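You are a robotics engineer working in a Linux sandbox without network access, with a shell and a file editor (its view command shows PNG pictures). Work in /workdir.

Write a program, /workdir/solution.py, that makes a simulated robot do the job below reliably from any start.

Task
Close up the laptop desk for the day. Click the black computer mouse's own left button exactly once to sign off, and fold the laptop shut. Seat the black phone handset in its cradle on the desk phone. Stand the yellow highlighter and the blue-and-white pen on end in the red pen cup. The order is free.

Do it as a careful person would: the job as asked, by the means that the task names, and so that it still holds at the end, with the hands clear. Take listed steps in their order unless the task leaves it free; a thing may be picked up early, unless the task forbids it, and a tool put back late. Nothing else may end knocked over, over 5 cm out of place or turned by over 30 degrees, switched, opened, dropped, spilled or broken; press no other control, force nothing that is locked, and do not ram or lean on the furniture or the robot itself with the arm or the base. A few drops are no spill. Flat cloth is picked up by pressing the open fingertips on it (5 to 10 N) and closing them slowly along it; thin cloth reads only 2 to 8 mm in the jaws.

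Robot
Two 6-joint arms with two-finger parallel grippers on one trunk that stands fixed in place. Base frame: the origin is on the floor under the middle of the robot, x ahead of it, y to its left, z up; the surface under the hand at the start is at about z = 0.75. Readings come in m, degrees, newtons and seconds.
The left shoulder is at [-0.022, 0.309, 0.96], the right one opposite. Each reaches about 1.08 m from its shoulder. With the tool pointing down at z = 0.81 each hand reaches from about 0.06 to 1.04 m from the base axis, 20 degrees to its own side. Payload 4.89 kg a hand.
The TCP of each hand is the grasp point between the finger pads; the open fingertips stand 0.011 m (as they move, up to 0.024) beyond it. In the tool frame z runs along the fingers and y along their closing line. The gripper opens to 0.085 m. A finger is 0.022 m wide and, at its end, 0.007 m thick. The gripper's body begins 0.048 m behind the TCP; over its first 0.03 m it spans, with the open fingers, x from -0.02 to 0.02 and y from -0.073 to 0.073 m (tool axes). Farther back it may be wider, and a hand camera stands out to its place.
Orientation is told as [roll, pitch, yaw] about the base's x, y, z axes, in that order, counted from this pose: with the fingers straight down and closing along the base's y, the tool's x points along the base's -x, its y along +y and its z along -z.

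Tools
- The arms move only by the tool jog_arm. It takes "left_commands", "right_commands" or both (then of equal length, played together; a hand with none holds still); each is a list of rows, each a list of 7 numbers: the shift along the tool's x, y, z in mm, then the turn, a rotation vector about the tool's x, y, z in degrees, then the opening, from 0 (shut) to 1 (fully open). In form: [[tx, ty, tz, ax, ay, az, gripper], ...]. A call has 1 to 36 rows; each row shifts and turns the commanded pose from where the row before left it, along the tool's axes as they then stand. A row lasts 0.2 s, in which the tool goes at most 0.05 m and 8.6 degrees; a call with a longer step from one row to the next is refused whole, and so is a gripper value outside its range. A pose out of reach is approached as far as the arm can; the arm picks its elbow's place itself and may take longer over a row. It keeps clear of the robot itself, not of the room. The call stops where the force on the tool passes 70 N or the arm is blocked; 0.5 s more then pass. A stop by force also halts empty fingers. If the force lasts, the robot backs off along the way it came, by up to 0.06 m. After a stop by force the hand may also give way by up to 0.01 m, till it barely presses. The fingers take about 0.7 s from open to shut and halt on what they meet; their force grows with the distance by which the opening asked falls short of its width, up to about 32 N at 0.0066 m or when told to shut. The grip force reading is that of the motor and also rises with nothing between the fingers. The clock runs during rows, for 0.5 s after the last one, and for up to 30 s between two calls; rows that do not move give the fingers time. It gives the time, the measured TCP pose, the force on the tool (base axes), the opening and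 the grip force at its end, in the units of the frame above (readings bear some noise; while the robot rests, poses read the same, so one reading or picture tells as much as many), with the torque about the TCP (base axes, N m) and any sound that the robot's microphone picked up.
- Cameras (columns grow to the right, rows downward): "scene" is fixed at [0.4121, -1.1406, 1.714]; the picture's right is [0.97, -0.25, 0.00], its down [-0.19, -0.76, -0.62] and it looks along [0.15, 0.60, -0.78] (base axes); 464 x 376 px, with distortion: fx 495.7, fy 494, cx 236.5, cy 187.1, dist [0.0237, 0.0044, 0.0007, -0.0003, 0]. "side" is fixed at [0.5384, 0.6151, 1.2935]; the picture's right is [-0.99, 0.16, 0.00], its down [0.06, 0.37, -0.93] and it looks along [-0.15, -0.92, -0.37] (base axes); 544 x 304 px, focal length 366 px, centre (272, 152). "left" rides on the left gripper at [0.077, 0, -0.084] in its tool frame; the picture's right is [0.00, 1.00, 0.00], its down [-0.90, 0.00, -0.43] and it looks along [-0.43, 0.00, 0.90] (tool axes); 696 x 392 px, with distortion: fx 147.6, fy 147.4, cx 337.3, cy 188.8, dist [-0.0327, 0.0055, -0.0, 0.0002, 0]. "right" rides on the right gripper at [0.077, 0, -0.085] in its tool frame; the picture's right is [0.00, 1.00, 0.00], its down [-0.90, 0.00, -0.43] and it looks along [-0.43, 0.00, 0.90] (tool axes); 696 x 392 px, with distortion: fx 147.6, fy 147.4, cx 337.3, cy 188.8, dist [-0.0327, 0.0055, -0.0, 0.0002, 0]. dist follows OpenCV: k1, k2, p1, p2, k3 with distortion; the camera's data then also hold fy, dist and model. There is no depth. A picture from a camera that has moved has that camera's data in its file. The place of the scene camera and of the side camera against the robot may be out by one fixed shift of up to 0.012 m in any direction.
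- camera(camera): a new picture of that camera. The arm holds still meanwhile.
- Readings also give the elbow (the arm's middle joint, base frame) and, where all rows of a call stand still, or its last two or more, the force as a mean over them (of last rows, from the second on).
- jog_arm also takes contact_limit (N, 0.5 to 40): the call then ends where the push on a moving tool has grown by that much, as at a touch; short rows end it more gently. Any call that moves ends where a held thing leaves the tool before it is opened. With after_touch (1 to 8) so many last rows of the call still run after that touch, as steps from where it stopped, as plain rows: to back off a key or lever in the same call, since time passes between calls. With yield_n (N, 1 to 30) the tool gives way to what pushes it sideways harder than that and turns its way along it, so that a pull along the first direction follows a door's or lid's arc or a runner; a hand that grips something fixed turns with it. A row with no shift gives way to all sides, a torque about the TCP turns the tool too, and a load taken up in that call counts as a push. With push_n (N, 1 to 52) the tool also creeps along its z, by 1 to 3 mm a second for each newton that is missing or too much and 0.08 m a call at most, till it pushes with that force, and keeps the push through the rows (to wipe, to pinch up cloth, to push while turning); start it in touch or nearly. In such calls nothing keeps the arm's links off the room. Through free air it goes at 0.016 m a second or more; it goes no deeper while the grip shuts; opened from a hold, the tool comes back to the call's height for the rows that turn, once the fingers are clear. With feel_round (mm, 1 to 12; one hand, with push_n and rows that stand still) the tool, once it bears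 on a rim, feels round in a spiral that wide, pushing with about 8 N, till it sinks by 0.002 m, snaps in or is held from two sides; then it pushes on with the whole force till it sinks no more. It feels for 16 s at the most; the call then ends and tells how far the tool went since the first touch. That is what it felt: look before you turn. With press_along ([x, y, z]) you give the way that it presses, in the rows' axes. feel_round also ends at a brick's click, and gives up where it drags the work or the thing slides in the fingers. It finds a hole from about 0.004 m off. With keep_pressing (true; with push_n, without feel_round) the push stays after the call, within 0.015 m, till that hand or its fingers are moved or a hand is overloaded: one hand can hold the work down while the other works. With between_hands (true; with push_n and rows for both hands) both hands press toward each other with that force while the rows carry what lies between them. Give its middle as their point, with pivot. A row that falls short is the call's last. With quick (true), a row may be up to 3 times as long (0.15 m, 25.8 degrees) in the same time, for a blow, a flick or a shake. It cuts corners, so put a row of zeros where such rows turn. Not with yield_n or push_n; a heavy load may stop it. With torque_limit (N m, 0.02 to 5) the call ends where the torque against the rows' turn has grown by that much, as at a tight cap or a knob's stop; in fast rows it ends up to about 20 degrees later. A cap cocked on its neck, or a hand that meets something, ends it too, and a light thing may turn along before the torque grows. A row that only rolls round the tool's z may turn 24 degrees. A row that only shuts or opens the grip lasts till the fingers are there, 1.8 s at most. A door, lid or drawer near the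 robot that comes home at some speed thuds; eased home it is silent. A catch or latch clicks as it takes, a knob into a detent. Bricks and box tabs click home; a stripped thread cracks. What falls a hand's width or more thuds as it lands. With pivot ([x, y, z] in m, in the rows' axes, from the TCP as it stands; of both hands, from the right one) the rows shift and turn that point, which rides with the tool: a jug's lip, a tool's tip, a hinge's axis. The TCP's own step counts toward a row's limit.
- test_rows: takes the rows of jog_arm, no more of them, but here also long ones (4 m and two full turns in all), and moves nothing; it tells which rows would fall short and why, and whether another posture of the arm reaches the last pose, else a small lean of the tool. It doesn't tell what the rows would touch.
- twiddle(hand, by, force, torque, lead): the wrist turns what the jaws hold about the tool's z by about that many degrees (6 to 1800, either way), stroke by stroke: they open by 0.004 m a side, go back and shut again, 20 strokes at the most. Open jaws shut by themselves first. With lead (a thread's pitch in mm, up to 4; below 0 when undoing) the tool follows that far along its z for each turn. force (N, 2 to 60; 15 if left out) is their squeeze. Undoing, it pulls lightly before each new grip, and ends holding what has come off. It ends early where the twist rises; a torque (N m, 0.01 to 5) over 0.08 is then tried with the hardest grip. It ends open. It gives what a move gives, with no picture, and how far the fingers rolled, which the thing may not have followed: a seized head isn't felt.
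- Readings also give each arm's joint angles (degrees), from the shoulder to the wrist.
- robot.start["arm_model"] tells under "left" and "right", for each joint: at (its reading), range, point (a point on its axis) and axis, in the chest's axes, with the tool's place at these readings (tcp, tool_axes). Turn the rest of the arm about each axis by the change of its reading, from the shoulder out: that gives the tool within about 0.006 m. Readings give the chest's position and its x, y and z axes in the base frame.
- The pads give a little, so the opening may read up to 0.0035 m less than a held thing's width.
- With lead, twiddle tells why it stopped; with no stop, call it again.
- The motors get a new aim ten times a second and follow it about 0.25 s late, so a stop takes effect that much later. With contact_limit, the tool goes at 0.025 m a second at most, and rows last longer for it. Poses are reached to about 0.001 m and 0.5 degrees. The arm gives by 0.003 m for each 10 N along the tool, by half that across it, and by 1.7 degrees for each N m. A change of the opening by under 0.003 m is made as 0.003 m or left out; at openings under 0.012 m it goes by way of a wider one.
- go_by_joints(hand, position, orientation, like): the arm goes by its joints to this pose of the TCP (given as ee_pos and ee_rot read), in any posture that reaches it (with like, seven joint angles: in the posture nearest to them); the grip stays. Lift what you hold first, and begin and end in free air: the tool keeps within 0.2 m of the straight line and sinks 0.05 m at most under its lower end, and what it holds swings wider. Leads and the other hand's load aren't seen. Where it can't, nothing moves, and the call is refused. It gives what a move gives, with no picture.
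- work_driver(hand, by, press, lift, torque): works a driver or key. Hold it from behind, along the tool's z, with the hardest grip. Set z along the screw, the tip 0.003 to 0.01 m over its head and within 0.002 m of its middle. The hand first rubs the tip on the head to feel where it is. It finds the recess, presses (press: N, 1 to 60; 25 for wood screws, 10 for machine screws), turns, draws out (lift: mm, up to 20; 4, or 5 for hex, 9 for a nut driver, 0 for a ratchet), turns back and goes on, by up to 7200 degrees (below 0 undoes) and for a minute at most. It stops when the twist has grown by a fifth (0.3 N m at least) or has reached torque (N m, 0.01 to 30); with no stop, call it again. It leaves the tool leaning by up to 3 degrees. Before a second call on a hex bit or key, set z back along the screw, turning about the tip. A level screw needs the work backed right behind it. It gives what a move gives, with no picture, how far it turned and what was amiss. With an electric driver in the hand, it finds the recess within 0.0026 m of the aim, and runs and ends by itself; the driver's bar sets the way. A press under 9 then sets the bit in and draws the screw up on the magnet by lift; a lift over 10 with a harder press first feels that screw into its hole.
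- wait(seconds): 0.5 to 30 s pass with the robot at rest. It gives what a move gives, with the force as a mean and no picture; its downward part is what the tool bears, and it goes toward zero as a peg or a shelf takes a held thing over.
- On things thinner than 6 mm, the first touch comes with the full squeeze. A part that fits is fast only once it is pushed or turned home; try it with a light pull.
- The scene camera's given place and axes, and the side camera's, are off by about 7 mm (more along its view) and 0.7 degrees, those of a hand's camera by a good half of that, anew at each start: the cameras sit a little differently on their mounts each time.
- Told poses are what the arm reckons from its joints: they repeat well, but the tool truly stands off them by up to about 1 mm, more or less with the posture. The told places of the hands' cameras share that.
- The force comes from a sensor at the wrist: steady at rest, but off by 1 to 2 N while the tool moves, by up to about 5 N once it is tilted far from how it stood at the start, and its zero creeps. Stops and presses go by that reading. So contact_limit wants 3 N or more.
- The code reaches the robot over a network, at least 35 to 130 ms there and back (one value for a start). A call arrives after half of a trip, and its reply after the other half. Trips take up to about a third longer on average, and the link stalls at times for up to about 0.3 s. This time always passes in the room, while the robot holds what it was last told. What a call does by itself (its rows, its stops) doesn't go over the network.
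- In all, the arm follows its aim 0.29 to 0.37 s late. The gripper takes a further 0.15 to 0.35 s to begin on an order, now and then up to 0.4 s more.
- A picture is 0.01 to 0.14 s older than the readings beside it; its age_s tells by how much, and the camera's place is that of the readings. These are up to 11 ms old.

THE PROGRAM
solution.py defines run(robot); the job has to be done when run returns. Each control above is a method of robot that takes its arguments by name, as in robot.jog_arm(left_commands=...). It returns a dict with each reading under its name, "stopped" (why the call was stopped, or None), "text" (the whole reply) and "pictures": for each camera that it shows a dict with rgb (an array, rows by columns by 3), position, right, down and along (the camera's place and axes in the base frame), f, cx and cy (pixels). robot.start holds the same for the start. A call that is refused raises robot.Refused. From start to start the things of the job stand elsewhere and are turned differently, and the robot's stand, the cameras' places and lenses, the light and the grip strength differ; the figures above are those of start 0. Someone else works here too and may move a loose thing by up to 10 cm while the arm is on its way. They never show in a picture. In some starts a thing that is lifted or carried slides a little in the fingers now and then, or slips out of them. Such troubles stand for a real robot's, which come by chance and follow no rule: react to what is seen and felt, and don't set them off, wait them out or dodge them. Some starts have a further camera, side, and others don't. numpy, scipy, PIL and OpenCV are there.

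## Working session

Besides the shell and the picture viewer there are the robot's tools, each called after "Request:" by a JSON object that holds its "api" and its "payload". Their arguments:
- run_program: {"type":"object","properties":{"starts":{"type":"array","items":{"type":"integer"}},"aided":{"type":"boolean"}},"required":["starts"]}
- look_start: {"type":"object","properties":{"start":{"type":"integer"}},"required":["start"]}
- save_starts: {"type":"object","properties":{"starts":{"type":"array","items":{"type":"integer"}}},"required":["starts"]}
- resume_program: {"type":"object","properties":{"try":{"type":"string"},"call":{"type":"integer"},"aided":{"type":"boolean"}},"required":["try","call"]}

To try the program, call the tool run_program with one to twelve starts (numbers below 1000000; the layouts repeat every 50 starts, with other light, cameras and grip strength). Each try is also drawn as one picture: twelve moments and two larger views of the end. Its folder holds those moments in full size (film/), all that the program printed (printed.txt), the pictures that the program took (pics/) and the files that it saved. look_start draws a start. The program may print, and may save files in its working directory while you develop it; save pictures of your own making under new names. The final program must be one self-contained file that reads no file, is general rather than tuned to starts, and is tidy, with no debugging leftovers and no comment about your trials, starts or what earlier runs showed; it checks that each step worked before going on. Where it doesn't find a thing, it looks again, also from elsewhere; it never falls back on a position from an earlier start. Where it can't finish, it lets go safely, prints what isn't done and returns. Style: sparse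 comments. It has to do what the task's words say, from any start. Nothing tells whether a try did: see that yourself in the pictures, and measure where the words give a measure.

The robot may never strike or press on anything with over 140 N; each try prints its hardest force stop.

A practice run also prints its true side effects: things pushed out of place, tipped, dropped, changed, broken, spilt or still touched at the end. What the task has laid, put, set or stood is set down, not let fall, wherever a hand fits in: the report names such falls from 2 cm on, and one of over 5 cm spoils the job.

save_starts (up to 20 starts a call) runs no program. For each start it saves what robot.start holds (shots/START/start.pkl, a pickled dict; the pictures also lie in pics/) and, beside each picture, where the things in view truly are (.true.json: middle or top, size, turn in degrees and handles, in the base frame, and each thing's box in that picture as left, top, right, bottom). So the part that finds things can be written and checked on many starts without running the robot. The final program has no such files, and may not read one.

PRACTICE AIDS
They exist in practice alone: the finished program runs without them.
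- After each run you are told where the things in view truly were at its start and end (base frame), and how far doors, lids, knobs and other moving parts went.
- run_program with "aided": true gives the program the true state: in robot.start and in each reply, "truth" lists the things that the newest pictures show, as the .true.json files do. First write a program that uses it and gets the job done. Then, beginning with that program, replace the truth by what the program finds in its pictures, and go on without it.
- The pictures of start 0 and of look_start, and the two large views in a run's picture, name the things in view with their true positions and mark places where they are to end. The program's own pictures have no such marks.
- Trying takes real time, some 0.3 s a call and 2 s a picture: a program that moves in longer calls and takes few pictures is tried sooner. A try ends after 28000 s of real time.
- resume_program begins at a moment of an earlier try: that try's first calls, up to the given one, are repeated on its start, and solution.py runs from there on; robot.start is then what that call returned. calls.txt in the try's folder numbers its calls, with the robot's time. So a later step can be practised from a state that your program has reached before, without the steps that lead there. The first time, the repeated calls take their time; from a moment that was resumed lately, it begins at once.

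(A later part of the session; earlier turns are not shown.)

```bash
cd /workdir; sed -n 1p v/tab.txt; sed -n 125,330p v/tab.txt | tr -d "'" | sed 's/centre: //; s/foot_top_z/fz/; s/shut_open/so/; s/handles/h/' | cut -c1-170
```

```text
{'phone handset', 'computer mouse left key', 'keyboard pad point key', 'highlighter', 'keyboard alt key', 'laser copier scan key', 'keyboard shift key', 'keyboard caps key', 'mouse mat', 'copier toner door', 'laser copier copy key', 'laser copier lid', 'keyboard v key', 'keyboard g key', 'laser copier power key', 'task lamp head', 'keyboard n key', 'keyboard pad plus key', 'wad of bills', 'highlighter cap', 'keyboard ctrl key', 'keyboard s key', 'keyboard d key', 'keyboard x key', 'keyboard a key', 'computer mouse', 'pen cup', 'charging lead', 'keyboard q key', 'keyboard b key', 'desk stapler', 'keyboard pad zero key', 'desk stapler arm', 'phone cradle', 'keyboard c key', 'laptop lid', 'keyboard comma key', 'keyboard z key', 'keyboard space key', 'keyboard pad minus key', 'keyboard pad three key', 'pen', 'computer mouse right key', 'keyboard f key'}
== phone cradle
0 {top: [0.839, -0.854, 0.762], size: [0.052, 0.032], yaw: -140.0}
1 {top: [0.889, -0.854, 0.762], size: [0.052, 0.032], yaw: -140.0}
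2 {top: [0.839, -0.804, 0.762], size: [0.052, 0.032], yaw: -140.0}
3 {top: [0.839, -0.803, 0.762], size: [0.052, 0.032], yaw: -140.0}
4 {top: [0.839, -0.803, 0.762], size: [0.052, 0.032], yaw: -140.0}
5 {top: [0.839, -0.803, 0.762], size: [0.052, 0.032], yaw: -140.0}
6 {top: [0.839, -0.853, 0.762], size: [0.052, 0.032], yaw: -140.0}
7 {top: [0.889, -0.854, 0.762], size: [0.052, 0.032], yaw: -140.0}
8 {top: [0.889, -0.853, 0.762], size: [0.052, 0.032], yaw: -140.0}
9 {top: [0.839, -0.803, 0.762], size: [0.052, 0.032], yaw: -140.0}
10 {top: [0.839, -0.854, 0.762], size: [0.052, 0.032], yaw: -140.0}
11 {top: [0.839, -0.853, 0.762], size: [0.052, 0.032], yaw: -140.0}
12 {top: [0.889, -0.854, 0.762], size: [0.052, 0.032], yaw: -140.0}
13 {top: [0.839, -0.803, 0.762], size: [0.052, 0.032], yaw: -140.0}
14 {top: [0.839, -0.803, 0.762], size: [0.052, 0.032], yaw: -140.0}
15 {top: [0.839, -0.804, 0.762], size: [0.052, 0.032], yaw: -140.0}
16 {top: [0.839, -0.803, 0.762], size: [0.052, 0.032], yaw: -140.0}
17 {top: [0.889, -0.853, 0.762], size: [0.052, 0.032], yaw: -140.0}
18 {top: [0.839, -0.854, 0.762], size: [0.052, 0.032], yaw: -140.0}
19 {top: [0.839, -0.854, 0.762], size: [0.052, 0.032], yaw: -140.0}
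20 {top: [0.889, -0.853, 0.762], size: [0.052, 0.032], yaw: -140.0}
21 {top: [0.839, -0.854, 0.762], size: [0.052, 0.032], yaw: -140.0}
22 {top: [0.889, -0.853, 0.762], size: [0.052, 0.032], yaw: -140.0}
23 {top: [0.889, -0.853, 0.762], size: [0.052, 0.032], yaw: -140.0}
24 {top: [0.839, -0.804, 0.762], size: [0.052, 0.032], yaw: -140.0}
25 {top: [0.889, -0.853, 0.762], size: [0.052, 0.032], yaw: -140.0}
26 {top: [0.839, -0.803, 0.762], size: [0.052, 0.032], yaw: -140.0}
27 {top: [0.839, -0.803, 0.762], size: [0.052, 0.032], yaw: -140.0}
28 {top: [0.839, -0.804, 0.762], size: [0.052, 0.032], yaw: -140.0}
29 {top: [0.839, -0.803, 0.762], size: [0.052, 0.032], yaw: -140.0}
30 {top: [0.839, -0.804, 0.762], size: [0.052, 0.032], yaw: -140.0}
31 {top: [0.839, -0.854, 0.762], size: [0.052, 0.032], yaw: -140.0}
32 {top: [0.839, -0.853, 0.762], size: [0.052, 0.032], yaw: -140.0}
33 {top: [0.839, -0.803, 0.762], size: [0.052, 0.032], yaw: -140.0}
34 {top: [0.839, -0.803, 0.762], size: [0.052, 0.032], yaw: -140.0}
35 {top: [0.839, -0.853, 0.762], size: [0.052, 0.032], yaw: -140.0}
36 {top: [0.939, -0.853, 0.762], size: [0.052, 0.032], yaw: -140.0}
37 {top: [0.889, -0.854, 0.762], size: [0.052, 0.032], yaw: -140.0}
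38 {top: [0.839, -0.854, 0.762], size: [0.052, 0.032], yaw: -140.0}
39 {top: [0.889, -0.853, 0.762], size: [0.052, 0.032], yaw: -140.0}
== laptop lid
0 {[0.866, -0.56, 0.879], h: [[0.839, -0.575, 0.983]], axis: [0.0, 1.0, 0.0], pivot: [0.893, -0.575, 0.774], now: 75.0, so: [0.0, 125.0]}
1 {[0.916, -0.56, 0.879], h: [[0.889, -0.575, 0.983]], axis: [0.0, 1.0, 0.0], pivot: [0.943, -0.575, 0.774], now: 75.0, so: [0.0, 125.0]}
2 {[0.866, -0.51, 0.879], h: [[0.839, -0.525, 0.983]], axis: [0.0, 1.0, 0.0], pivot: [0.893, -0.525, 0.774], now: 75.0, so: [0.0, 125.0]}
3 {[0.866, -0.51, 0.879], h: [[0.839, -0.525, 0.983]], axis: [0.0, 1.0, 0.0], pivot: [0.893, -0.525, 0.774], now: 75.0, so: [0.0, 125.0]}
4 {[0.866, -0.51, 0.879], h: [[0.839, -0.525, 0.983]], axis: [0.0, 1.0, 0.0], pivot: [0.893, -0.525, 0.774], now: 75.0, so: [0.0, 125.0]}
5 {[0.866, -0.51, 0.879], h: [[0.839, -0.525, 0.983]], axis: [0.0, 1.0, 0.0], pivot: [0.893, -0.525, 0.774], now: 75.0, so: [0.0, 125.0]}
6 {[0.866, -0.56, 0.879], h: [[0.839, -0.575, 0.983]], axis: [0.0, 1.0, 0.0], pivot: [0.893, -0.575, 0.774], now: 75.0, so: [0.0, 125.0]}
7 {[0.916, -0.56, 0.879], h: [[0.889, -0.575, 0.983]], axis: [0.0, 1.0, 0.0], pivot: [0.943, -0.575, 0.774], now: 75.0, so: [0.0, 125.0]}
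8 {[0.916, -0.56, 0.879], h: [[0.889, -0.575, 0.983]], axis: [0.0, 1.0, 0.0], pivot: [0.943, -0.575, 0.774], now: 75.0, so: [0.0, 125.0]}
9 {[0.866, -0.51, 0.879], h: [[0.839, -0.525, 0.983]], axis: [0.0, 1.0, 0.0], pivot: [0.893, -0.525, 0.774], now: 75.0, so: [0.0, 125.0]}
10 {[0.866, -0.56, 0.879], h: [[0.839, -0.575, 0.983]], axis: [0.0, 1.0, 0.0], pivot: [0.893, -0.575, 0.774], now: 75.0, so: [0.0, 125.0]}
11 {[0.866, -0.56, 0.879], h: [[0.839, -0.575, 0.983]], axis: [0.0, 1.0, 0.0], pivot: [0.893, -0.575, 0.774], now: 75.0, so: [0.0, 125.0]}
12 {[0.916, -0.56, 0.879], h: [[0.889, -0.575, 0.983]], axis: [0.0, 1.0, 0.0], pivot: [0.943, -0.575, 0.774], now: 75.0, so: [0.0, 125.0]}
13 {[0.866, -0.51, 0.879], h: [[0.839, -0.525, 0.983]], axis: [0.0, 1.0, 0.0], pivot: [0.893, -0.525, 0.774], now: 75.0, so: [0.0, 125.0]}
14 {[0.866, -0.51, 0.879], h: [[0.839, -0.525, 0.983]], axis: [0.0, 1.0, 0.0], pivot: [0.893, -0.525, 0.774], now: 75.0, so: [0.0, 125.0]}
15 {[0.866, -0.51, 0.879], h: [[0.839, -0.525, 0.983]], axis: [0.0, 1.0, 0.0], pivot: [0.893, -0.525, 0.774], now: 75.0, so: [0.0, 125.0]}
16 {[0.866, -0.51, 0.879], h: [[0.839, -0.525, 0.983]], axis: [0.0, 1.0, 0.0], pivot: [0.893, -0.525, 0.774], now: 75.0, so: [0.0, 125.0]}
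17 {[0.916, -0.56, 0.879], h: [[0.889, -0.575, 0.983]], axis: [0.0, 1.0, 0.0], pivot: [0.943, -0.575, 0.774], now: 75.0, so: [0.0, 125.0]}
18 {[0.866, -0.56, 0.879], h: [[0.839, -0.575, 0.983]], axis: [0.0, 1.0, 0.0], pivot: [0.893, -0.575, 0.774], now: 75.0, so: [0.0, 125.0]}
19 {[0.866, -0.56, 0.879], h: [[0.839, -0.575, 0.983]], axis: [0.0, 1.0, 0.0], pivot: [0.893, -0.575, 0.774], now: 75.0, so: [0.0, 125.0]}
20 {[0.916, -0.56, 0.879], h: [[0.889, -0.575, 0.983]], axis: [0.0, 1.0, 0.0], pivot: [0.943, -0.575, 0.774], now: 75.0, so: [0.0, 125.0]}
21 {[0.866, -0.56, 0.879], h: [[0.839, -0.575, 0.983]], axis: [0.0, 1.0, 0.0], pivot: [0.893, -0.575, 0.774], now: 75.0, so: [0.0, 125.0]}
22 {[0.916, -0.56, 0.879], h: [[0.889, -0.575, 0.983]], axis: [0.0, 1.0, 0.0], pivot: [0.943, -0.575, 0.774], now: 75.0, so: [0.0, 125.0]}
23 {[0.916, -0.56, 0.879], h: [[0.889, -0.575, 0.983]], axis: [0.0, 1.0, 0.0], pivot: [0.943, -0.575, 0.774], now: 75.0, so: [0.0, 125.0]}
24 {[0.866, -0.51, 0.879], h: [[0.839, -0.525, 0.983]], axis: [0.0, 1.0, 0.0], pivot: [0.893, -0.525, 0.774], now: 75.0, so: [0.0, 125.0]}
25 {[0.916, -0.56, 0.879], h: [[0.889, -0.575, 0.983]], axis: [0.0, 1.0, 0.0], pivot: [0.943, -0.575, 0.774], now: 75.0, so: [0.0, 125.0]}
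26 {[0.866, -0.51, 0.879], h: [[0.839, -0.525, 0.983]], axis: [0.0, 1.0, 0.0], pivot: [0.893, -0.525, 0.774], now: 75.0, so: [0.0, 125.0]}
27 {[0.866, -0.51, 0.879], h: [[0.839, -0.525, 0.983]], axis: [0.0, 1.0, 0.0], pivot: [0.893, -0.525, 0.774], now: 75.0, so: [0.0, 125.0]}
28 {[0.866, -0.51, 0.879], h: [[0.839, -0.525, 0.983]], axis: [0.0, 1.0, 0.0], pivot: [0.893, -0.525, 0.774], now: 75.0, so: [0.0, 125.0]}
29 {[0.866, -0.51, 0.879], h: [[0.839, -0.525, 0.983]], axis: [0.0, 1.0, 0.0], pivot: [0.893, -0.525, 0.774], now: 75.0, so: [0.0, 125.0]}
30 {[0.866, -0.51, 0.879], h: [[0.839, -0.525, 0.983]], axis: [0.0, 1.0, 0.0], pivot: [0.893, -0.525, 0.774], now: 75.0, so: [0.0, 125.0]}
31 {[0.866, -0.56, 0.879], h: [[0.839, -0.575, 0.983]], axis: [0.0, 1.0, 0.0], pivot: [0.893, -0.575, 0.774], now: 75.0, so: [0.0, 125.0]}
32 {[0.866, -0.56, 0.879], h: [[0.839, -0.575, 0.983]], axis: [0.0, 1.0, 0.0], pivot: [0.893, -0.575, 0.774], now: 75.0, so: [0.0, 125.0]}
33 {[0.866, -0.51, 0.879], h: [[0.839, -0.525, 0.983]], axis: [0.0, 1.0, 0.0], pivot: [0.893, -0.525, 0.774], now: 75.0, so: [0.0, 125.0]}
34 {[0.866, -0.51, 0.879], h: [[0.839, -0.525, 0.983]], axis: [0.0, 1.0, 0.0], pivot: [0.893, -0.525, 0.774], now: 75.0, so: [0.0, 125.0]}
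35 {[0.866, -0.56, 0.879], h: [[0.839, -0.575, 0.983]], axis: [0.0, 1.0, 0.0], pivot: [0.893, -0.575, 0.774], now: 75.0, so: [0.0, 125.0]}
36 {[0.966, -0.56, 0.879], h: [[0.939, -0.575, 0.983]], axis: [0.0, 1.0, 0.0], pivot: [0.993, -0.575, 0.774], now: 75.0, so: [0.0, 125.0]}
37 {[0.916, -0.56, 0.879], h: [[0.889, -0.575, 0.983]], axis: [0.0, 1.0, 0.0], pivot: [0.943, -0.575, 0.774], now: 75.0, so: [0.0, 125.0]}
38 {[0.866, -0.56, 0.879], h: [[0.839, -0.575, 0.983]], axis: [0.0, 1.0, 0.0], pivot: [0.893, -0.575, 0.774], now: 75.0, so: [0.0, 125.0]}
39 {[0.916, -0.56, 0.879], h: [[0.889, -0.575, 0.983]], axis: [0.0, 1.0, 0.0], pivot: [0.943, -0.575, 0.774], now: 75.0, so: [0.0, 125.0]}
== highlighter
0 {[0.363, -0.369, 0.758], size: [0.016, 0.024, 0.073], yaw: 178.0, tilt: 90, fz: [0.75, 0.766]}
1 {[0.413, -0.369, 0.758], size: [0.016, 0.024, 0.073], yaw: 178.0, tilt: 90, fz: [0.75, 0.766]}
2 {[0.363, -0.319, 0.758], size: [0.016, 0.024, 0.073], yaw: 178.0, tilt: 90, fz: [0.75, 0.766]}
3 {[0.364, -0.319, 0.758], size: [0.016, 0.024, 0.073], yaw: 178.0, tilt: 90, fz: [0.75, 0.766]}
4 {[0.364, -0.319, 0.758], size: [0.016, 0.024, 0.073], yaw: 178.0, tilt: 90, fz: [0.75, 0.766]}
5 {[0.364, -0.319, 0.758], size: [0.016, 0.024, 0.073], yaw: 178.0, tilt: 90, fz: [0.75, 0.766]}
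6 {[0.364, -0.369, 0.758], size: [0.016, 0.024, 0.073], yaw: 178.0, tilt: 90, fz: [0.75, 0.766]}
7 {[0.413, -0.369, 0.758], size: [0.016, 0.024, 0.073], yaw: 178.0, tilt: 90, fz: [0.75, 0.766]}
8 {[0.414, -0.369, 0.758], size: [0.016, 0.024, 0.073], yaw: 178.0, tilt: 90, fz: [0.75, 0.766]}
9 {[0.364, -0.319, 0.758], size: [0.016, 0.024, 0.073], yaw: 178.0, tilt: 90, fz: [0.75, 0.766]}
10 {[0.363, -0.369, 0.758], size: [0.016, 0.024, 0.073], yaw: 178.0, tilt: 90, fz: [0.75, 0.766]}
11 {[0.364, -0.369, 0.758], size: [0.016, 0.024, 0.073], yaw: 178.0, tilt: 90, fz: [0.75, 0.766]}
12 {[0.413, -0.369, 0.758], size: [0.016, 0.024, 0.073], yaw: 178.0, tilt: 90, fz: [0.75, 0.766]}
13 {[0.364, -0.319, 0.758], size: [0.016, 0.024, 0.073], yaw: 178.0, tilt: 90, fz: [0.75, 0.766]}
14 {[0.364, -0.319, 0.758], size: [0.016, 0.024, 0.073], yaw: 178.0, tilt: 90, fz: [0.75, 0.766]}
15 {[0.363, -0.319, 0.758], size: [0.016, 0.024, 0.073], yaw: 178.0, tilt: 90, fz: [0.75, 0.766]}
16 {[0.364, -0.319, 0.758], size: [0.016, 0.024, 0.073], yaw: 178.0, tilt: 90, fz: [0.75, 0.766]}
17 {[0.414, -0.369, 0.758], size: [0.016, 0.024, 0.073], yaw: 178.0, tilt: 90, fz: [0.75, 0.766]}
18 {[0.363, -0.369, 0.758], size: [0.016, 0.024, 0.073], yaw: 178.0, tilt: 90, fz: [0.75, 0.766]}
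19 {[0.363, -0.369, 0.758], size: [0.016, 0.024, 0.073], yaw: 178.0, tilt: 90, fz: [0.75, 0.766]}
20 {[0.414, -0.369, 0.758], size: [0.016, 0.024, 0.073], yaw: 178.0, tilt: 90, fz: [0.75, 0.766]}
21 {[0.363, -0.369, 0.758], size: [0.016, 0.024, 0.073], yaw: 178.0, tilt: 90, fz: [0.75, 0.766]}
22 {[0.414, -0.369, 0.758], size: [0.016, 0.024, 0.073], yaw: 178.0, tilt: 90, fz: [0.75, 0.766]}
23 {[0.414, -0.369, 0.758], size: [0.016, 0.024, 0.073], yaw: 178.0, tilt: 90, fz: [0.75, 0.766]}
24 {[0.363, -0.319, 0.758], size: [0.016, 0.024, 0.073], yaw: 178.0, tilt: 90, fz: [0.75, 0.766]}
25 {[0.414, -0.369, 0.758], size: [0.016, 0.024, 0.073], yaw: 178.0, tilt: 90, fz: [0.75, 0.766]}
26 {[0.364, -0.319, 0.758], size: [0.016, 0.024, 0.073], yaw: 178.0, tilt: 90, fz: [0.75, 0.766]}
27 {[0.364, -0.319, 0.758], size: [0.016, 0.024, 0.073], yaw: 178.0, tilt: 90, fz: [0.75, 0.766]}
28 {[0.363, -0.319, 0.758], size: [0.016, 0.024, 0.073], yaw: 178.0, tilt: 90, fz: [0.75, 0.766]}
29 {[0.364, -0.319, 0.758], size: [0.016, 0.024, 0.073], yaw: 178.0, tilt: 90, fz: [0.75, 0.766]}
30 {[0.363, -0.319, 0.758], size: [0.016, 0.024, 0.073], yaw: 178.0, tilt: 90, fz: [0.75, 0.766]}
31 {[0.363, -0.369, 0.758], size: [0.016, 0.024, 0.073], yaw: 178.0, tilt: 90, fz: [0.75, 0.766]}
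32 {[0.364, -0.369, 0.758], size: [0.016, 0.024, 0.073], yaw: 178.0, tilt: 90, fz: [0.75, 0.766]}
33 {[0.364, -0.319, 0.758], size: [0.016, 0.024, 0.073], yaw: 178.0, tilt: 90, fz: [0.75, 0.766]}
34 {[0.364, -0.319, 0.758], size: [0.016, 0.024, 0.073], yaw: 178.0, tilt: 90, fz: [0.75, 0.766]}
35 {[0.364, -0.369, 0.758], size: [0.016, 0.024, 0.073], yaw: 178.0, tilt: 90, fz: [0.75, 0.766]}
36 {[0.464, -0.369, 0.758], size: [0.016, 0.024, 0.073], yaw: 178.0, tilt: 90, fz: [0.75, 0.766]}
37 {[0.413, -0.369, 0.758], size: [0.016, 0.024, 0.073], yaw: 178.0, tilt: 90, fz: [0.75, 0.766]}
38 {[0.363, -0.369, 0.758], size: [0.016, 0.024, 0.073], yaw: 178.0, tilt: 90, fz: [0.75, 0.766]}
39 {[0.414, -0.369, 0.758], size: [0.016, 0.024, 0.073], yaw: 178.0, tilt: 90, fz: [0.75, 0.766]}
== pen
0 {[0.36, -0.06, 0.755], size: [0.01, 0.009, 0.14], yaw: 180.0, tilt: 90, fz: [0.75, 0.759]}
1 {[0.41, -0.06, 0.755], size: [0.01, 0.009, 0.14], yaw: 180.0, tilt: 90, fz: [0.75, 0.759]}
2 {[0.36, -0.01, 0.755], size: [0.01, 0.009, 0.14], yaw: 180.0, tilt: 90, fz: [0.75, 0.759]}
3 {[0.36, -0.01, 0.755], size: [0.01, 0.009, 0.14], yaw: -180.0, tilt: 90, fz: [0.75, 0.759]}
4 {[0.36, -0.01, 0.755], size: [0.01, 0.009, 0.14], yaw: -180.0, tilt: 90, fz: [0.75, 0.759]}
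5 {[0.36, -0.01, 0.755], size: [0.01, 0.009, 0.14], yaw: -180.0, tilt: 90, fz: [0.75, 0.759]}
6 {[0.36, -0.06, 0.755], size: [0.01, 0.009, 0.14], yaw: -180.0, tilt: 90, fz: [0.75, 0.759]}
7 {[0.41, -0.06, 0.755], size: [0.01, 0.009, 0.14], yaw: 180.0, tilt: 90, fz: [0.75, 0.759]}
8 {[0.41, -0.06, 0.755], size: [0.01, 0.009, 0.14], yaw: -180.0, tilt: 90, fz: [0.75, 0.759]}
9 {[0.36, -0.01, 0.755], size: [0.01, 0.009, 0.14], yaw: -180.0, tilt: 90, fz: [0.75, 0.759]}
10 {[0.36, -0.06, 0.755], size: [0.01, 0.009, 0.14], yaw: 180.0, tilt: 90, fz: [0.75, 0.759]}
11 {[0.36, -0.06, 0.755], size: [0.01, 0.009, 0.14], yaw: -180.0, tilt: 90, fz: [0.75, 0.759]}
12 {[0.41, -0.06, 0.755], size: [0.01, 0.009, 0.14], yaw: 180.0, tilt: 90, fz: [0.75, 0.759]}
13 {[0.36, -0.01, 0.755], size: [0.01, 0.009, 0.14], yaw: -180.0, tilt: 90, fz: [0.75, 0.759]}
14 {[0.36, -0.01, 0.755], size: [0.01, 0.009, 0.14], yaw: -180.0, tilt: 90, fz: [0.75, 0.759]}
15 {[0.36, -0.01, 0.755], size: [0.01, 0.009, 0.14], yaw: 180.0, tilt: 90, fz: [0.75, 0.759]}
16 {[0.36, -0.01, 0.755], size: [0.01, 0.009, 0.14], yaw: -180.0, tilt: 90, fz: [0.75, 0.759]}
17 {[0.41, -0.06, 0.755], size: [0.01, 0.009, 0.14], yaw: -180.0, tilt: 90, fz: [0.75, 0.759]}
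18 {[0.36, -0.06, 0.755], size: [0.01, 0.009, 0.14], yaw: 180.0, tilt: 90, fz: [0.75, 0.759]}
19 {[0.36, -0.06, 0.755], size: [0.01, 0.009, 0.14], yaw: 180.0, tilt: 90, fz: [0.75, 0.759]}
20 {[0.41, -0.06, 0.755], size: [0.01, 0.009, 0.14], yaw: -180.0, tilt: 90, fz: [0.75, 0.759]}
21 {[0.36, -0.06, 0.755], size: [0.01, 0.009, 0.14], yaw: 180.0, tilt: 90, fz: [0.75, 0.759]}
22 {[0.41, -0.06, 0.755], size: [0.01, 0.009, 0.14], yaw: -180.0, tilt: 90, fz: [0.75, 0.759]}
23 {[0.41, -0.06, 0.755], size: [0.01, 0.009, 0.14], yaw: -180.0, tilt: 90, fz: [0.75, 0.759]}
24 {[0.36, -0.01, 0.755], size: [0.01, 0.009, 0.14], yaw: 180.0, tilt: 90, fz: [0.75, 0.759]}
25 {[0.41, -0.06, 0.755], size: [0.01, 0.009, 0.14], yaw: -180.0, tilt: 90, fz: [0.75, 0.759]}
26 {[0.36, -0.01, 0.755], size: [0.01, 0.009, 0.14], yaw: -180.0, tilt: 90, fz: [0.75, 0.759]}
27 {[0.36, -0.01, 0.755], size: [0.01, 0.009, 0.14], yaw: -180.0, tilt: 90, fz: [0.75, 0.759]}
28 {[0.36, -0.01, 0.755], size: [0.01, 0.009, 0.14], yaw: 180.0, tilt: 90, fz: [0.75, 0.759]}
29 {[0.36, -0.01, 0.755], size: [0.01, 0.009, 0.14], yaw: -180.0, tilt: 90, fz: [0.75, 0.759]}
30 {[0.36, -0.01, 0.755], size: [0.01, 0.009, 0.14], yaw: 180.0, tilt: 90, fz: [0.75, 0.759]}
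31 {[0.36, -0.06, 0.755], size: [0.01, 0.009, 0.14], yaw: 180.0, tilt: 90, fz: [0.75, 0.759]}
32 {[0.36, -0.06, 0.755], size: [0.01, 0.009, 0.14], yaw: -180.0, tilt: 90, fz: [0.75, 0.759]}
33 {[0.36, -0.01, 0.755], size: [0.01, 0.009, 0.14], yaw: -180.0, tilt: 90, fz: [0.75, 0.759]}
34 {[0.36, -0.01, 0.755], size: [0.01, 0.009, 0.14], yaw: -180.0, tilt: 90, fz: [0.75, 0.759]}
35 {[0.36, -0.06, 0.755], size: [0.01, 0.009, 0.14], yaw: -180.0, tilt: 90, fz: [0.75, 0.759]}
36 {[0.46, -0.06, 0.755], size: [0.01, 0.009, 0.14], yaw: -180.0, tilt: 90, fz: [0.75, 0.759]}
37 {[0.41, -0.06, 0.755], size: [0.01, 0.009, 0.14], yaw: 180.0, tilt: 90, fz: [0.75, 0.759]}
38 {[0.36, -0.06, 0.755], size: [0.01, 0.009, 0.14], yaw: 180.0, tilt: 90, fz: [0.75, 0.759]}
39 {[0.41, -0.06, 0.755], size: [0.01, 0.009, 0.14], yaw: -180.0, tilt: 90, fz: [0.75, 0.759]}
== pen cup
0 {[0.282, -0.17, 0.803], size: [0.086, 0.084, 0.105], yaw: 121.0, tilt: 0, fz: [0.75, 0.855]}
1 {[0.337, -0.273, 0.803], size: [0.086, 0.084, 0.105], yaw: 89.0, tilt: 0, fz: [0.75, 0.855]}
2 {[0.275, -0.201, 0.803], size: [0.086, 0.084, 0.105], yaw: 139.0, tilt: 0, fz: [0.75, 0.855]}
3 {[0.362, -0.178, 0.803], size: [0.086, 0.084, 0.105], yaw: 35.0, tilt: 0, fz: [0.75, 0.855]}
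4 {[0.343, -0.221, 0.803], size: [0.086, 0.084, 0.105], yaw: -95.0, tilt: 0, fz: [0.75, 0.855]}
5 {[0.276, -0.061, 0.803], size: [0.086, 0.084, 0.105], yaw: 27.0, tilt: 0, fz: [0.75, 0.855]}
6 {[0.368, -0.226, 0.803], size: [0.086, 0.084, 0.105], yaw: -35.0, tilt: 0, fz: [0.75, 0.855]}
7 {[0.325, -0.228, 0.803], size: [0.086, 0.084, 0.105], yaw: 141.0, tilt: 0, fz: [0.75, 0.855]}
8 {[0.347, -0.285, 0.803], size: [0.086, 0.084, 0.105], yaw: -85.0, tilt: 0, fz: [0.75, 0.855]}
9 {[0.27, -0.171, 0.803], size: [0.086, 0.084, 0.105], yaw: -22.0, tilt: 0, fz: [0.75, 0.855]}
10 {[0.271, -0.279, 0.803], size: [0.086, 0.084, 0.105], yaw: -92.0, tilt: 0, fz: [0.75, 0.855]}
11 {[0.263, -0.066, 0.803], size: [0.086, 0.084, 0.105], yaw: -90.0, tilt: 0, fz: [0.75, 0.855]}
12 {[0.408, -0.223, 0.803], size: [0.086, 0.084, 0.105], yaw: 4.0, tilt: 0, fz: [0.75, 0.855]}
13 {[0.337, -0.16, 0.803], size: [0.086, 0.084, 0.105], yaw: -98.0, tilt: 0, fz: [0.75, 0.855]}
14 {[0.296, -0.202, 0.803], size: [0.086, 0.084, 0.105], yaw: -45.0, tilt: 0, fz: [0.75, 0.855]}
15 {[0.335, -0.187, 0.803], size: [0.086, 0.084, 0.105], yaw: 49.0, tilt: 0, fz: [0.75, 0.855]}
16 {[0.291, -0.217, 0.803], size: [0.086, 0.084, 0.105], yaw: 149.0, tilt: 0, fz: [0.75, 0.855]}
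17 {[0.323, -0.219, 0.803], size: [0.086, 0.084, 0.105], yaw: -2.0, tilt: 0, fz: [0.75, 0.855]}
18 {[0.375, -0.212, 0.803], size: [0.086, 0.084, 0.105], yaw: -109.0, tilt: 0, fz: [0.75, 0.855]}
19 {[0.317, -0.268, 0.803], size: [0.086, 0.084, 0.105], yaw: 149.0, tilt: 0, fz: [0.75, 0.855]}
20 {[0.331, -0.174, 0.803], size: [0.086, 0.084, 0.105], yaw: -3.0, tilt: 0, fz: [0.75, 0.855]}
21 {[0.324, -0.27, 0.803], size: [0.086, 0.084, 0.105], yaw: 173.0, tilt: 0, fz: [0.75, 0.855]}
22 {[0.329, -0.081, 0.803], size: [0.086, 0.084, 0.105], yaw: -129.0, tilt: 0, fz: [0.75, 0.855]}
23 {[0.422, -0.236, 0.803], size: [0.086, 0.084, 0.105], yaw: -143.0, tilt: 0, fz: [0.75, 0.855]}
24 {[0.339, -0.204, 0.803], size: [0.086, 0.084, 0.105], yaw: 90.0, tilt: 0, fz: [0.75, 0.855]}
25 {[0.351, -0.23, 0.803], size: [0.086, 0.084, 0.105], yaw: 67.0, tilt: 0, fz: [0.75, 0.855]}
26 {[0.31, -0.202, 0.803], size: [0.086, 0.084, 0.105], yaw: -86.0, tilt: 0, fz: [0.75, 0.855]}
27 {[0.304, -0.205, 0.803], size: [0.086, 0.084, 0.105], yaw: -157.0, tilt: 0, fz: [0.75, 0.855]}
28 {[0.265, -0.2, 0.803], size: [0.086, 0.084, 0.105], yaw: 173.0, tilt: 0, fz: [0.75, 0.855]}
29 {[0.353, -0.198, 0.803], size: [0.086, 0.084, 0.105], yaw: -89.0, tilt: 0, fz: [0.75, 0.855]}
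30 {[0.375, -0.148, 0.803], size: [0.086, 0.084, 0.105], yaw: -177.0, tilt: 0, fz: [0.75, 0.855]}
31 {[0.273, -0.241, 0.803], size: [0.086, 0.084, 0.105], yaw: 171.0, tilt: 0, fz: [0.75, 0.855]}
32 {[0.304, -0.251, 0.803], size: [0.086, 0.084, 0.105], yaw: 6.0, tilt: 0, fz: [0.75, 0.855]}
33 {[0.265, -0.069, 0.803], size: [0.086, 0.084, 0.105], yaw: 97.0, tilt: 0, fz: [0.75, 0.855]}
34 {[0.345, -0.16, 0.803], size: [0.086, 0.084, 0.105], yaw: 132.0, tilt: 0, fz: [0.75, 0.855]}
35 {[0.363, -0.212, 0.803], size: [0.086, 0.084, 0.105], yaw: 108.0, tilt: 0, fz: [0.75, 0.855]}
36 {[0.418, -0.294, 0.803], size: [0.086, 0.084, 0.105], yaw: -174.0, tilt: 0, fz: [0.75, 0.855]}
37 {[0.416, -0.247, 0.803], size: [0.086, 0.084, 0.105], yaw: 97.0, tilt: 0, fz: [0.75, 0.855]}
38 {[0.306, -0.221, 0.803], size: [0.086, 0.084, 0.105], yaw: -22.0, tilt: 0, fz: [0.75, 0.855]}
39 {[0.4, -0.286, 0.803], size: [0.086, 0.084, 0.105], yaw: 69.0, tilt: 0, fz: [0.75, 0.855]}
== task lamp head
```

```bash
cd /workdir; sed -n 330,336p v/tab.txt; sed -n 371,376p v/tab.txt; sed -n 412,460p v/tab.txt | tr -d "'" | cut -c1-330
```

```text
== task lamp head
0 {'centre': [0.712, -0.675, 1.356], 'handles': [[0.687, -0.675, 1.351]], 'axis': [0.0, 1.0, 0.0], 'pivot': [0.821, -0.675, 1.38], 'now': -0.0, 'shut_open': [-30.0, 40.0]}
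1 None
2 {'centre': [0.712, -0.625, 1.356], 'handles': [[0.687, -0.625, 1.351]], 'axis': [0.0, 1.0, 0.0], 'pivot': [0.821, -0.625, 1.38], 'now': -0.0, 'shut_open': [-30.0, 40.0]}
3 {'centre': [0.713, -0.625, 1.356], 'handles': [[0.687, -0.625, 1.351]], 'axis': [0.0, 1.0, 0.0], 'pivot': [0.821, -0.625, 1.38], 'now': -0.0, 'shut_open': [-30.0, 40.0]}
4 {'centre': [0.713, -0.625, 1.356], 'handles': [[0.687, -0.625, 1.351]], 'axis': [0.0, 1.0, 0.0], 'pivot': [0.821, -0.625, 1.38], 'now': -0.0, 'shut_open': [-30.0, 40.0]}
5 {'centre': [0.713, -0.625, 1.356], 'handles': [[0.687, -0.625, 1.351]], 'axis': [0.0, 1.0, 0.0], 'pivot': [0.821, -0.625, 1.38], 'now': -0.0, 'shut_open': [-30.0, 40.0]}
== laser copier power key
0 {'centre': [0.556, -0.825, 0.988], 'handles': [[0.555, -0.823, 0.991]], 'axis': [0.38, -0.47, -0.8], 'now': -0.0, 'shut_open': [0.0, 0.003]}
1 {'centre': [0.606, -0.825, 0.988], 'handles': [[0.605, -0.823, 0.991]], 'axis': [0.38, -0.47, -0.8], 'now': -0.0, 'shut_open': [0.0, 0.003]}
2 {'centre': [0.556, -0.775, 0.988], 'handles': [[0.555, -0.773, 0.991]], 'axis': [0.38, -0.47, -0.8], 'now': -0.0, 'shut_open': [0.0, 0.003]}
3 {'centre': [0.556, -0.775, 0.988], 'handles': [[0.555, -0.773, 0.991]], 'axis': [0.38, -0.47, -0.8], 'now': -0.0, 'shut_open': [0.0, 0.003]}
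4 {'centre': [0.556, -0.775, 0.988], 'handles': [[0.555, -0.773, 0.991]], 'axis': [0.38, -0.47, -0.8], 'now': -0.0, 'shut_open': [0.0, 0.003]}
0 [0.4717, -0.0516, 1.1569] [0.4933, -0.5416, 1.1311] [0.0, 0.0, 0.0] [-0.1, -0.2, -0.1] [0.0, -0.0001, 0.9602] {scene: ((376, 464), 495.7, [0.4121, -1.1406, 1.714]), right: ((392, 696), 147.6, [0.4173, -0.5416, 1.2132]), side: ((304, 544), 366.0, [0.5384, 0.6151, 1.2935])}
1 [0.3853, -0.0502, 1.2093] [0.3389, -0.5109, 1.1508] [0.0, 0.0, 0.0] [-0.1, -0.1, 0.0] [-0.0, 0.0002, 0.9601] {scene: ((376, 464), 385.4, [0.4844, 0.3894, 1.6845]), right: ((392, 696), 147.6, [0.2623, -0.5112, 1.2332]), side: ((304, 544), 392.3, [0.5652, 0.6433, 1.1466])}
2 [0.4748, -0.0111, 1.1644] [0.5097, -0.5752, 1.1818] [-0.2, 0.2, 0.3] [-0.2, -0.2, 0.0] [-0.0, 0.0, 0.9599] {scene: ((376, 464), 485.2, [0.462, -1.1034, 1.7096]), right: ((392, 696), 147.6, [0.4335, -0.5742, 1.2637]), side: ((304, 544), 347.5, [0.4753, 0.6374, 1.3478])}
3 [0.3888, -0.0043, 1.2161] [0.413, -0.5388, 1.1844] [-0.1, -0.2, -0.1] [0.1, 0.0, -0.1] [-0.0002, -0.0001, 0.96] {scene: ((376, 464), 466.4, [0.3511, -1.1266, 1.6648]), right: ((392, 696), 147.6, [0.3369, -0.5383, 1.2673]), side: ((304, 544), 375.8, [0.5609, 0.6739, 1.2338])}
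4 [0.386, -0.0398, 1.2146] [0.3918, -0.4645, 1.1384] [0.0, 0.0, 0.0] [0.0, 0.0, 0.0] [-0.0001, -0.0001, 0.96] {scene: ((376, 464), 313.7, [0.7487, -1.1038, 1.6722]), right: ((392, 696), 147.6, [0.3153, -0.4654, 1.2211]), side: ((304, 544), 407.6, [0.7491, 0.659, 1.1619])}
5 [0.4728, -0.0365, 1.1392] [0.4791, -0.5076, 1.1156] [0.0, 0.0, -0.1] [-0.1, 0.0, 0.0] [0.0001, -0.0, 0.96] {scene: ((376, 464), 309.0, [0.9694, -0.9184, 1.7405]), right: ((392, 696), 147.6, [0.403, -0.5078, 1.198]), side: ((304, 544), 397.7, [0.7161, 0.6622, 1.2145])}
6 [0.3808, -0.0754, 1.119] [0.3954, -0.4697, 1.2186] [0.0, 0.0, 0.0] [0.0, 0.0, 0.0] [0.0001, 0.0, 0.9599] {scene: ((376, 464), 355.6, [0.0426, -0.9968, 1.7006]), right: ((392, 696), 147.6, [0.3188, -0.4692, 1.3012]), side: ((304, 544), 417.6, [0.8281, 0.5977, 1.1417])}
7 [0.3861, -0.0384, 1.2194] [0.4304, -0.462, 1.2105] [0.0, 0.0, 0.0] [0.0, 0.0, -0.1] [-0.0, 0.0, 0.9599] {scene: ((376, 464), 513.1, [0.6112, 0.822, 1.689]), right: ((392, 696), 147.6, [0.353, -0.4613, 1.2928]), side: ((304, 544), 417.6, [0.4795, 1.7276, 1.8813])}
8 [0.3806, -0.0745, 1.1279] [0.4047, -0.479, 1.176] [-0.1, 0.0, -0.1] [-0.1, -0.1, 0.0] [0.0, 0.0002, 0.9598] {scene: ((376, 464), 401.6, [0.5771, 0.5214, 1.5002]), right: ((392, 696), 147.6, [0.3282, -0.4777, 1.2574]), side: ((304, 544), 417.6, [0.7279, 1.3668, 1.3097])}
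9 [0.3858, -0.0429, 1.1897] [0.3092, -0.7802, 1.1275] [0.1, 0.0, 0.0] [-0.2, 0.0, 0.0] [0.0001, -0.0001, 0.96] {scene: ((376, 464), 355.5, [0.6966, 0.4244, 1.6815]), right: ((392, 696), 147.6, [0.2323, -0.7807, 1.2102]), side: ((304, 544), 417.6, [0.7598, 1.3287, 1.6038])}
10 [0.3836, -0.059, 1.2197] [0.5086, -0.5595, 1.1555] [0.0, 0.0, 0.0] [0.0, -0.1, -0.1] [0.0001, -0.0001, 0.96] {scene: ((376, 464), 307.4, [0.8241, -1.1817, 1.6061]), right: ((392, 696), 147.6, [0.4325, -0.5596, 1.2379]), side: ((304, 544), 366.6, [0.5547, 0.6121, 1.3023])}
11 [0.3807, -0.0738, 1.1317] [0.3189, -0.7922, 1.1744] [0.0, 0.0, 0.0] [0.0, 0.0, 0.0] [-0.0001, -0.0001, 0.9601] {scene: ((376, 464), 410.5, [0.513, 0.5067, 1.5355]), right: ((392, 696), 147.6, [0.2424, -0.7915, 1.2569]), side: ((304, 544), 417.6, [0.4536, 1.378, 1.3119])}
12 [0.4723, -0.048, 1.1319] [0.3307, -0.4529, 1.2125] [-0.1, 0.1, 0.0] [-0.2, 0.0, 0.0] [-0.0, -0.0, 0.9599] {scene: ((376, 464), 475.9, [0.3866, -1.049, 1.7859]), right: ((392, 696), 147.6, [0.2542, -0.4523, 1.2947]), side: ((304, 544), 417.6, [0.7132, 0.9503, 1.3557])}
13 [0.3825, -0.0662, 1.2049] [0.4723, -0.4985, 1.1135] [0.0, 0.0, 0.0] [0.0, 0.0, 0.0] [-0.0001, 0.0001, 0.9599] {scene: ((376, 464), 356.8, [0.687, 0.4893, 1.5987]), right: ((392, 696), 147.6, [0.3951, -0.4978, 1.1957]), side: ((304, 544), 417.6, [0.6404, 1.349, 1.5727])}
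14 [0.3871, -0.0218, 1.2147] [0.5039, -0.5193, 1.1888] [-0.1, 0.0, -0.1] [0.0, 0.1, 0.0] [-0.0001, -0.0001, 0.9598] {scene: ((376, 464), 356.4, [0.6974, 0.4625, 1.638]), right: ((392, 696), 147.6, [0.427, -0.5187, 1.2715]), side: ((304, 544), 417.6, [0.5469, 1.3387, 1.6263])}
15 [0.4734, -0.0208, 1.1373] [0.4374, -0.5476, 1.1572] [-0.1, 0.0, -0.1] [0.0, -0.1, -0.1] [-0.0, -0.0001, 0.9599] {scene: ((376, 464), 302.2, [0.835, -0.9382, 1.7916]), right: ((392, 696), 147.6, [0.3598, -0.5485, 1.2396]), side: ((304, 544), 367.7, [0.5495, 0.6628, 1.2628])}
16 [0.4729, -0.0342, 1.1568] [0.5075, -0.5784, 1.1411] [0.0, 0.0, 0.0] [-0.1, 0.0, -0.1] [0.0, 0.0, 0.9601] {scene: ((376, 464), 513.1, [0.1048, -1.0582, 1.6328]), right: ((392, 696), 147.6, [0.4305, -0.5773, 1.223]), side: ((304, 544), 411.4, [0.7794, 0.6554, 1.174])}
17 [0.383, -0.0633, 1.1614] [0.4082, -0.4566, 1.2195] [0.0, 0.0, 0.0] [-0.1, 0.0, 0.0] [-0.0001, -0.0, 0.96] {scene: ((376, 464), 391.2, [0.6043, -1.2119, 1.6421]), right: ((392, 696), 147.6, [0.3319, -0.4557, 1.3019]), side: ((304, 544), 376.0, [0.7445, 0.5634, 1.3763])}
18 [0.3856, -0.042, 1.1987] [0.4528, -0.5115, 1.1697] [0.0, 0.0, -0.1] [-0.2, -0.1, 0.0] [-0.0001, -0.0, 0.9598] {scene: ((376, 464), 513.1, [-0.0097, -1.059, 1.599]), right: ((392, 696), 147.6, [0.3754, -0.5124, 1.2517]), side: ((304, 544), 398.3, [0.7086, 0.6167, 1.2125])}
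19 [0.3838, -0.058, 1.1486] [0.3728, -0.4995, 1.1743] [0.0, 0.0, -0.1] [-0.1, -0.1, 0.0] [0.0, -0.0001, 0.9598] {scene: ((376, 464), 386.2, [0.6004, -1.1992, 1.6519]), right: ((392, 696), 147.6, [0.2961, -0.5007, 1.2561]), side: ((304, 544), 378.9, [0.6568, 0.6013, 1.3051])}
20 [0.4717, -0.0538, 1.1694] [0.4004, -0.488, 1.2096] [0.0, 0.0, 0.1] [0.1, 0.0, -0.2] [-0.0001, -0.0001, 0.96] {scene: ((376, 464), 363.1, [0.7221, 0.5051, 1.5075]), right: ((392, 696), 147.6, [0.3244, -0.4875, 1.2919]), side: ((304, 544), 417.6, [0.0494, -1.2706, 1.2227])}
21 [0.4736, -0.0256, 1.1405] [0.5015, -0.5547, 1.1369] [0.0, 0.0, 0.0] [0.0, -0.1, 0.0] [-0.0, -0.0001, 0.9598] {scene: ((376, 464), 464.7, [0.2685, -1.0921, 1.7257]), right: ((392, 696), 147.6, [0.4247, -0.5556, 1.2188]), side: ((304, 544), 411.4, [0.7446, 0.6215, 1.1712])}
22 [0.4736, -0.02, 1.1494] [0.456, -0.4941, 1.1949] [0.0, 0.0, 0.0] [0.0, 0.0, 0.0] [-0.0, -0.0, 0.9601] {scene: ((376, 464), 384.5, [0.6307, 0.5199, 1.4988]), right: ((392, 696), 147.6, [0.3799, -0.4934, 1.2778]), side: ((304, 544), 417.6, [0.3541, 1.2801, 1.6082])}
23 [0.3857, -0.0415, 1.1888] [0.3472, -0.4401, 1.1382] [0.0, -0.1, 0.0] [0.0, 0.1, 0.0] [0.0001, -0.0002, 0.9598] {scene: ((376, 464), 376.9, [0.6557, 0.4392, 1.6194]), right: ((392, 696), 147.6, [0.2708, -0.4393, 1.2209]), side: ((304, 544), 417.6, [0.5009, 0.9789, 1.2362])}
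24 [0.4702, -0.0635, 1.1576] [0.3355, -0.4923, 1.2108] [0.0, 0.1, 0.0] [-0.3, -0.2, 0.0] [-0.0001, 0.0, 0.96] {scene: ((376, 464), 392.8, [0.6066, -1.1964, 1.5902]), right: ((392, 696), 147.6, [0.2574, -0.4917, 1.2929]), side: ((304, 544), 417.6, [0.4495, 0.9731, 1.455])}
25 [0.3837, -0.054, 1.1994] [0.3932, -0.4918, 1.1419] [0.0, 0.0, 0.0] [0.0, 0.0, 0.1] [0.0002, 0.0002, 0.9598] {scene: ((376, 464), 333.0, [0.7177, -1.2298, 1.6017]), right: ((392, 696), 147.6, [0.3172, -0.4924, 1.2246]), side: ((304, 544), 370.5, [0.5979, 0.6185, 1.2527])}
26 [0.4714, -0.0526, 1.1152] [0.3853, -0.4912, 1.1465] [0.0, 0.0, 0.0] [0.0, 0.0, 0.0] [-0.0, 0.0001, 0.9601] {scene: ((376, 464), 387.0, [0.609, -1.1693, 1.6272]), right: ((392, 696), 147.6, [0.3081, -0.4906, 1.2287]), side: ((304, 544), 377.6, [0.6438, 0.6538, 1.2808])}
27 [0.4741, -0.0174, 1.1441] [0.4205, -0.4829, 1.2194] [0.0, 0.0, 0.0] [0.0, 0.0, 0.0] [-0.0, 0.0, 0.9601] {scene: ((376, 464), 449.6, [-0.0769, -0.7931, 1.7267]), right: ((392, 696), 147.6, [0.343, -0.4824, 1.302]), side: ((304, 544), 345.7, [0.412, 0.6437, 1.3196])}
28 [0.4741, -0.0209, 1.159] [0.4697, -0.5675, 1.1286] [0.0, 0.0, 0.0] [0.0, -0.1, -0.1] [-0.0, 0.0, 0.9599] {scene: ((376, 464), 458.5, [0.255, -1.0644, 1.704]), right: ((392, 696), 147.6, [0.3934, -0.5666, 1.2105]), side: ((304, 544), 399.8, [0.7466, 0.6515, 1.2114])}
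29 [0.3838, -0.0567, 1.1915] [0.4469, -0.6263, 1.1207] [0.0, 0.0, 0.0] [0.0, -0.1, 0.0] [0.0001, 0.0002, 0.9601] {scene: ((376, 464), 380.4, [0.6057, 0.536, 1.5602]), right: ((392, 696), 147.6, [0.3696, -0.6256, 1.2027]), side: ((304, 544), 417.6, [-0.0386, -1.1991, 1.2042])}
30 [0.4739, -0.0243, 1.153] [0.5233, -0.5872, 1.1922] [0.0, 0.0, 0.0] [-0.1, 0.0, 0.0] [0.0001, 0.0002, 0.9599] {scene: ((376, 464), 370.4, [0.6317, 0.5245, 1.5647]), right: ((392, 696), 147.6, [0.4458, -0.5873, 1.2746]), side: ((304, 544), 417.6, [0.4112, 1.0329, 1.1955])}
31 [0.4735, -0.0235, 1.1398] [0.3207, -0.4599, 1.2082] [0.0, 0.0, 0.0] [-0.1, 0.0, 0.0] [0.0001, -0.0002, 0.9598] {scene: ((376, 464), 444.4, [0.6756, -1.2975, 2.0435]), right: ((392, 696), 147.6, [0.2446, -0.4598, 1.2911]), side: ((304, 544), 417.6, [0.6551, 0.9796, 1.2259])}
32 [0.474, -0.0117, 1.1573] [0.3081, -0.7791, 1.1616] [0.0, 0.0, 0.0] [-0.1, -0.1, 0.1] [-0.0001, -0.0001, 0.9598] {scene: ((376, 464), 337.8, [0.6019, -1.1039, 1.7536]), right: ((392, 696), 147.6, [0.2322, -0.7788, 1.2437]), side: ((304, 544), 350.3, [0.4348, 0.6024, 1.3231])}
33 [0.3878, -0.01, 1.1832] [0.3537, -0.435, 1.1364] [0.0, 0.0, 0.0] [0.0, 0.0, 0.0] [0.0, -0.0, 0.96] {scene: ((376, 464), 388.0, [0.3893, 0.5526, 1.5121]), right: ((392, 696), 147.6, [0.2777, -0.4356, 1.2187]), side: ((304, 544), 417.6, [0.3657, 1.3986, 1.3883])}
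34 [0.3829, -0.0613, 1.1406] [0.4005, -0.4498, 1.1351] [0.0, 0.0, 0.0] [0.0, 0.0, 0.0] [0.0001, -0.0, 0.96] {scene: ((376, 464), 419.8, [0.8829, -1.1864, 2.0429]), right: ((392, 696), 147.6, [0.3246, -0.45, 1.2173]), side: ((304, 544), 391.6, [0.7387, 0.6398, 1.2564])}
35 [0.3818, -0.07, 1.1764] [0.4136, -0.493, 1.1187] [0.0, 0.0, 0.0] [0.0, 0.0, 0.0] [0.0002, -0.0001, 0.9601] {scene: ((376, 464), 337.8, [0.7984, 0.2705, 1.7552]), right: ((392, 696), 147.6, [0.3379, -0.492, 1.1982]), side: ((304, 544), 417.6, [0.4438, 0.9525, 1.3682])}
36 [0.4739, -0.0212, 1.1589] [0.4116, -0.5378, 1.1701] [0.0, 0.0, 0.0] [0.0, 0.0, 0.0] [-0.0, 0.0, 0.9599] {scene: ((376, 464), 513.1, [0.6292, 0.6828, 1.8809]), right: ((392, 696), 147.6, [0.3338, -0.5372, 1.252]), side: ((304, 544), 417.6, [-0.1851, -0.9476, 1.37])}
37 [0.388, -0.0089, 1.2106] [0.4476, -0.578, 1.2054] [-0.1, 0.0, -0.1] [-0.2, -0.1, 0.1] [0.0, 0.0001, 0.9599] {scene: ((376, 464), 475.4, [0.4048, -1.0989, 1.7481]), right: ((392, 696), 147.6, [0.3701, -0.5781, 1.2879]), side: ((304, 544), 417.6, [0.3221, 1.3029, 1.5229])}
38 [0.3811, -0.0717, 1.1317] [0.4313, -0.4549, 1.1792] [0.0, -0.1, -0.1] [0.0, 0.0, -0.1] [0.0002, 0.0001, 0.9601] {scene: ((376, 464), 345.7, [0.0043, -0.8422, 1.7828]), right: ((392, 696), 147.6, [0.3551, -0.4553, 1.2612]), side: ((304, 544), 354.5, [0.486, 0.6029, 1.3312])}
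39 [0.473, -0.0348, 1.1479] [0.419, -0.5424, 1.1259] [0.0, 0.0, 0.0] [0.0, 0.0, 0.0] [-0.0, 0.0001, 0.96] {scene: ((376, 464), 435.8, [-0.0283, -1.0378, 1.561]), right: ((392, 696), 147.6, [0.3428, -0.5427, 1.2084]), side: ((304, 544), 376.8, [0.7317, 0.5804, 1.3376])}
```

```bash
cd /workdir; cat > tools/mont.py <<'E'
import sys,cv2,numpy as np
def mont(files,out,cols=2,scale=1.0,gamma=1.0):
    ims=[cv2.imread(f) if isinstance(f,str) else f for f in files]
    ims=[cv2.resize(i,None,fx=scale,fy=scale,interpolation=cv2.INTER_CUBIC) for i in ims]
    if gamma!=1: ims=[(255*(i/255.)**gamma).astype(np.uint8) for i in ims]
    h=max(i.shape[0] for i in ims); w=max(i.shape[1] for i in ims)
    rows=(len(ims)+cols-1)//cols
    M=np.zeros((rows*h,cols*w,3),np.uint8)
    for k,i in enumerate(ims):
        M[k//cols*h:k//cols*h+i.shape[0],k%cols*w:k%cols*w+i.shape[1]]=i
    cv2.imwrite(out,M)
if __name__=='__main__':
    mont(sys.argv[5:],sys.argv[1],int(sys.argv[2]),float(sys.argv[3]),float(sys.argv[4]))
E
python3 tools/mont.py v/a.png 1 2.5 0.6 shots/0/pics/000_right.png; python3 tools/mont.py v/b.png 3 1.3 0.65 shots/{0,1,7,8,20,22}/pics/000_scene.png;  python3 tools/mont.py v/c.png 2 1.6 0.65 shots/{0,1,20,23}/pics/000_side.png
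```

```text
(no output)
```

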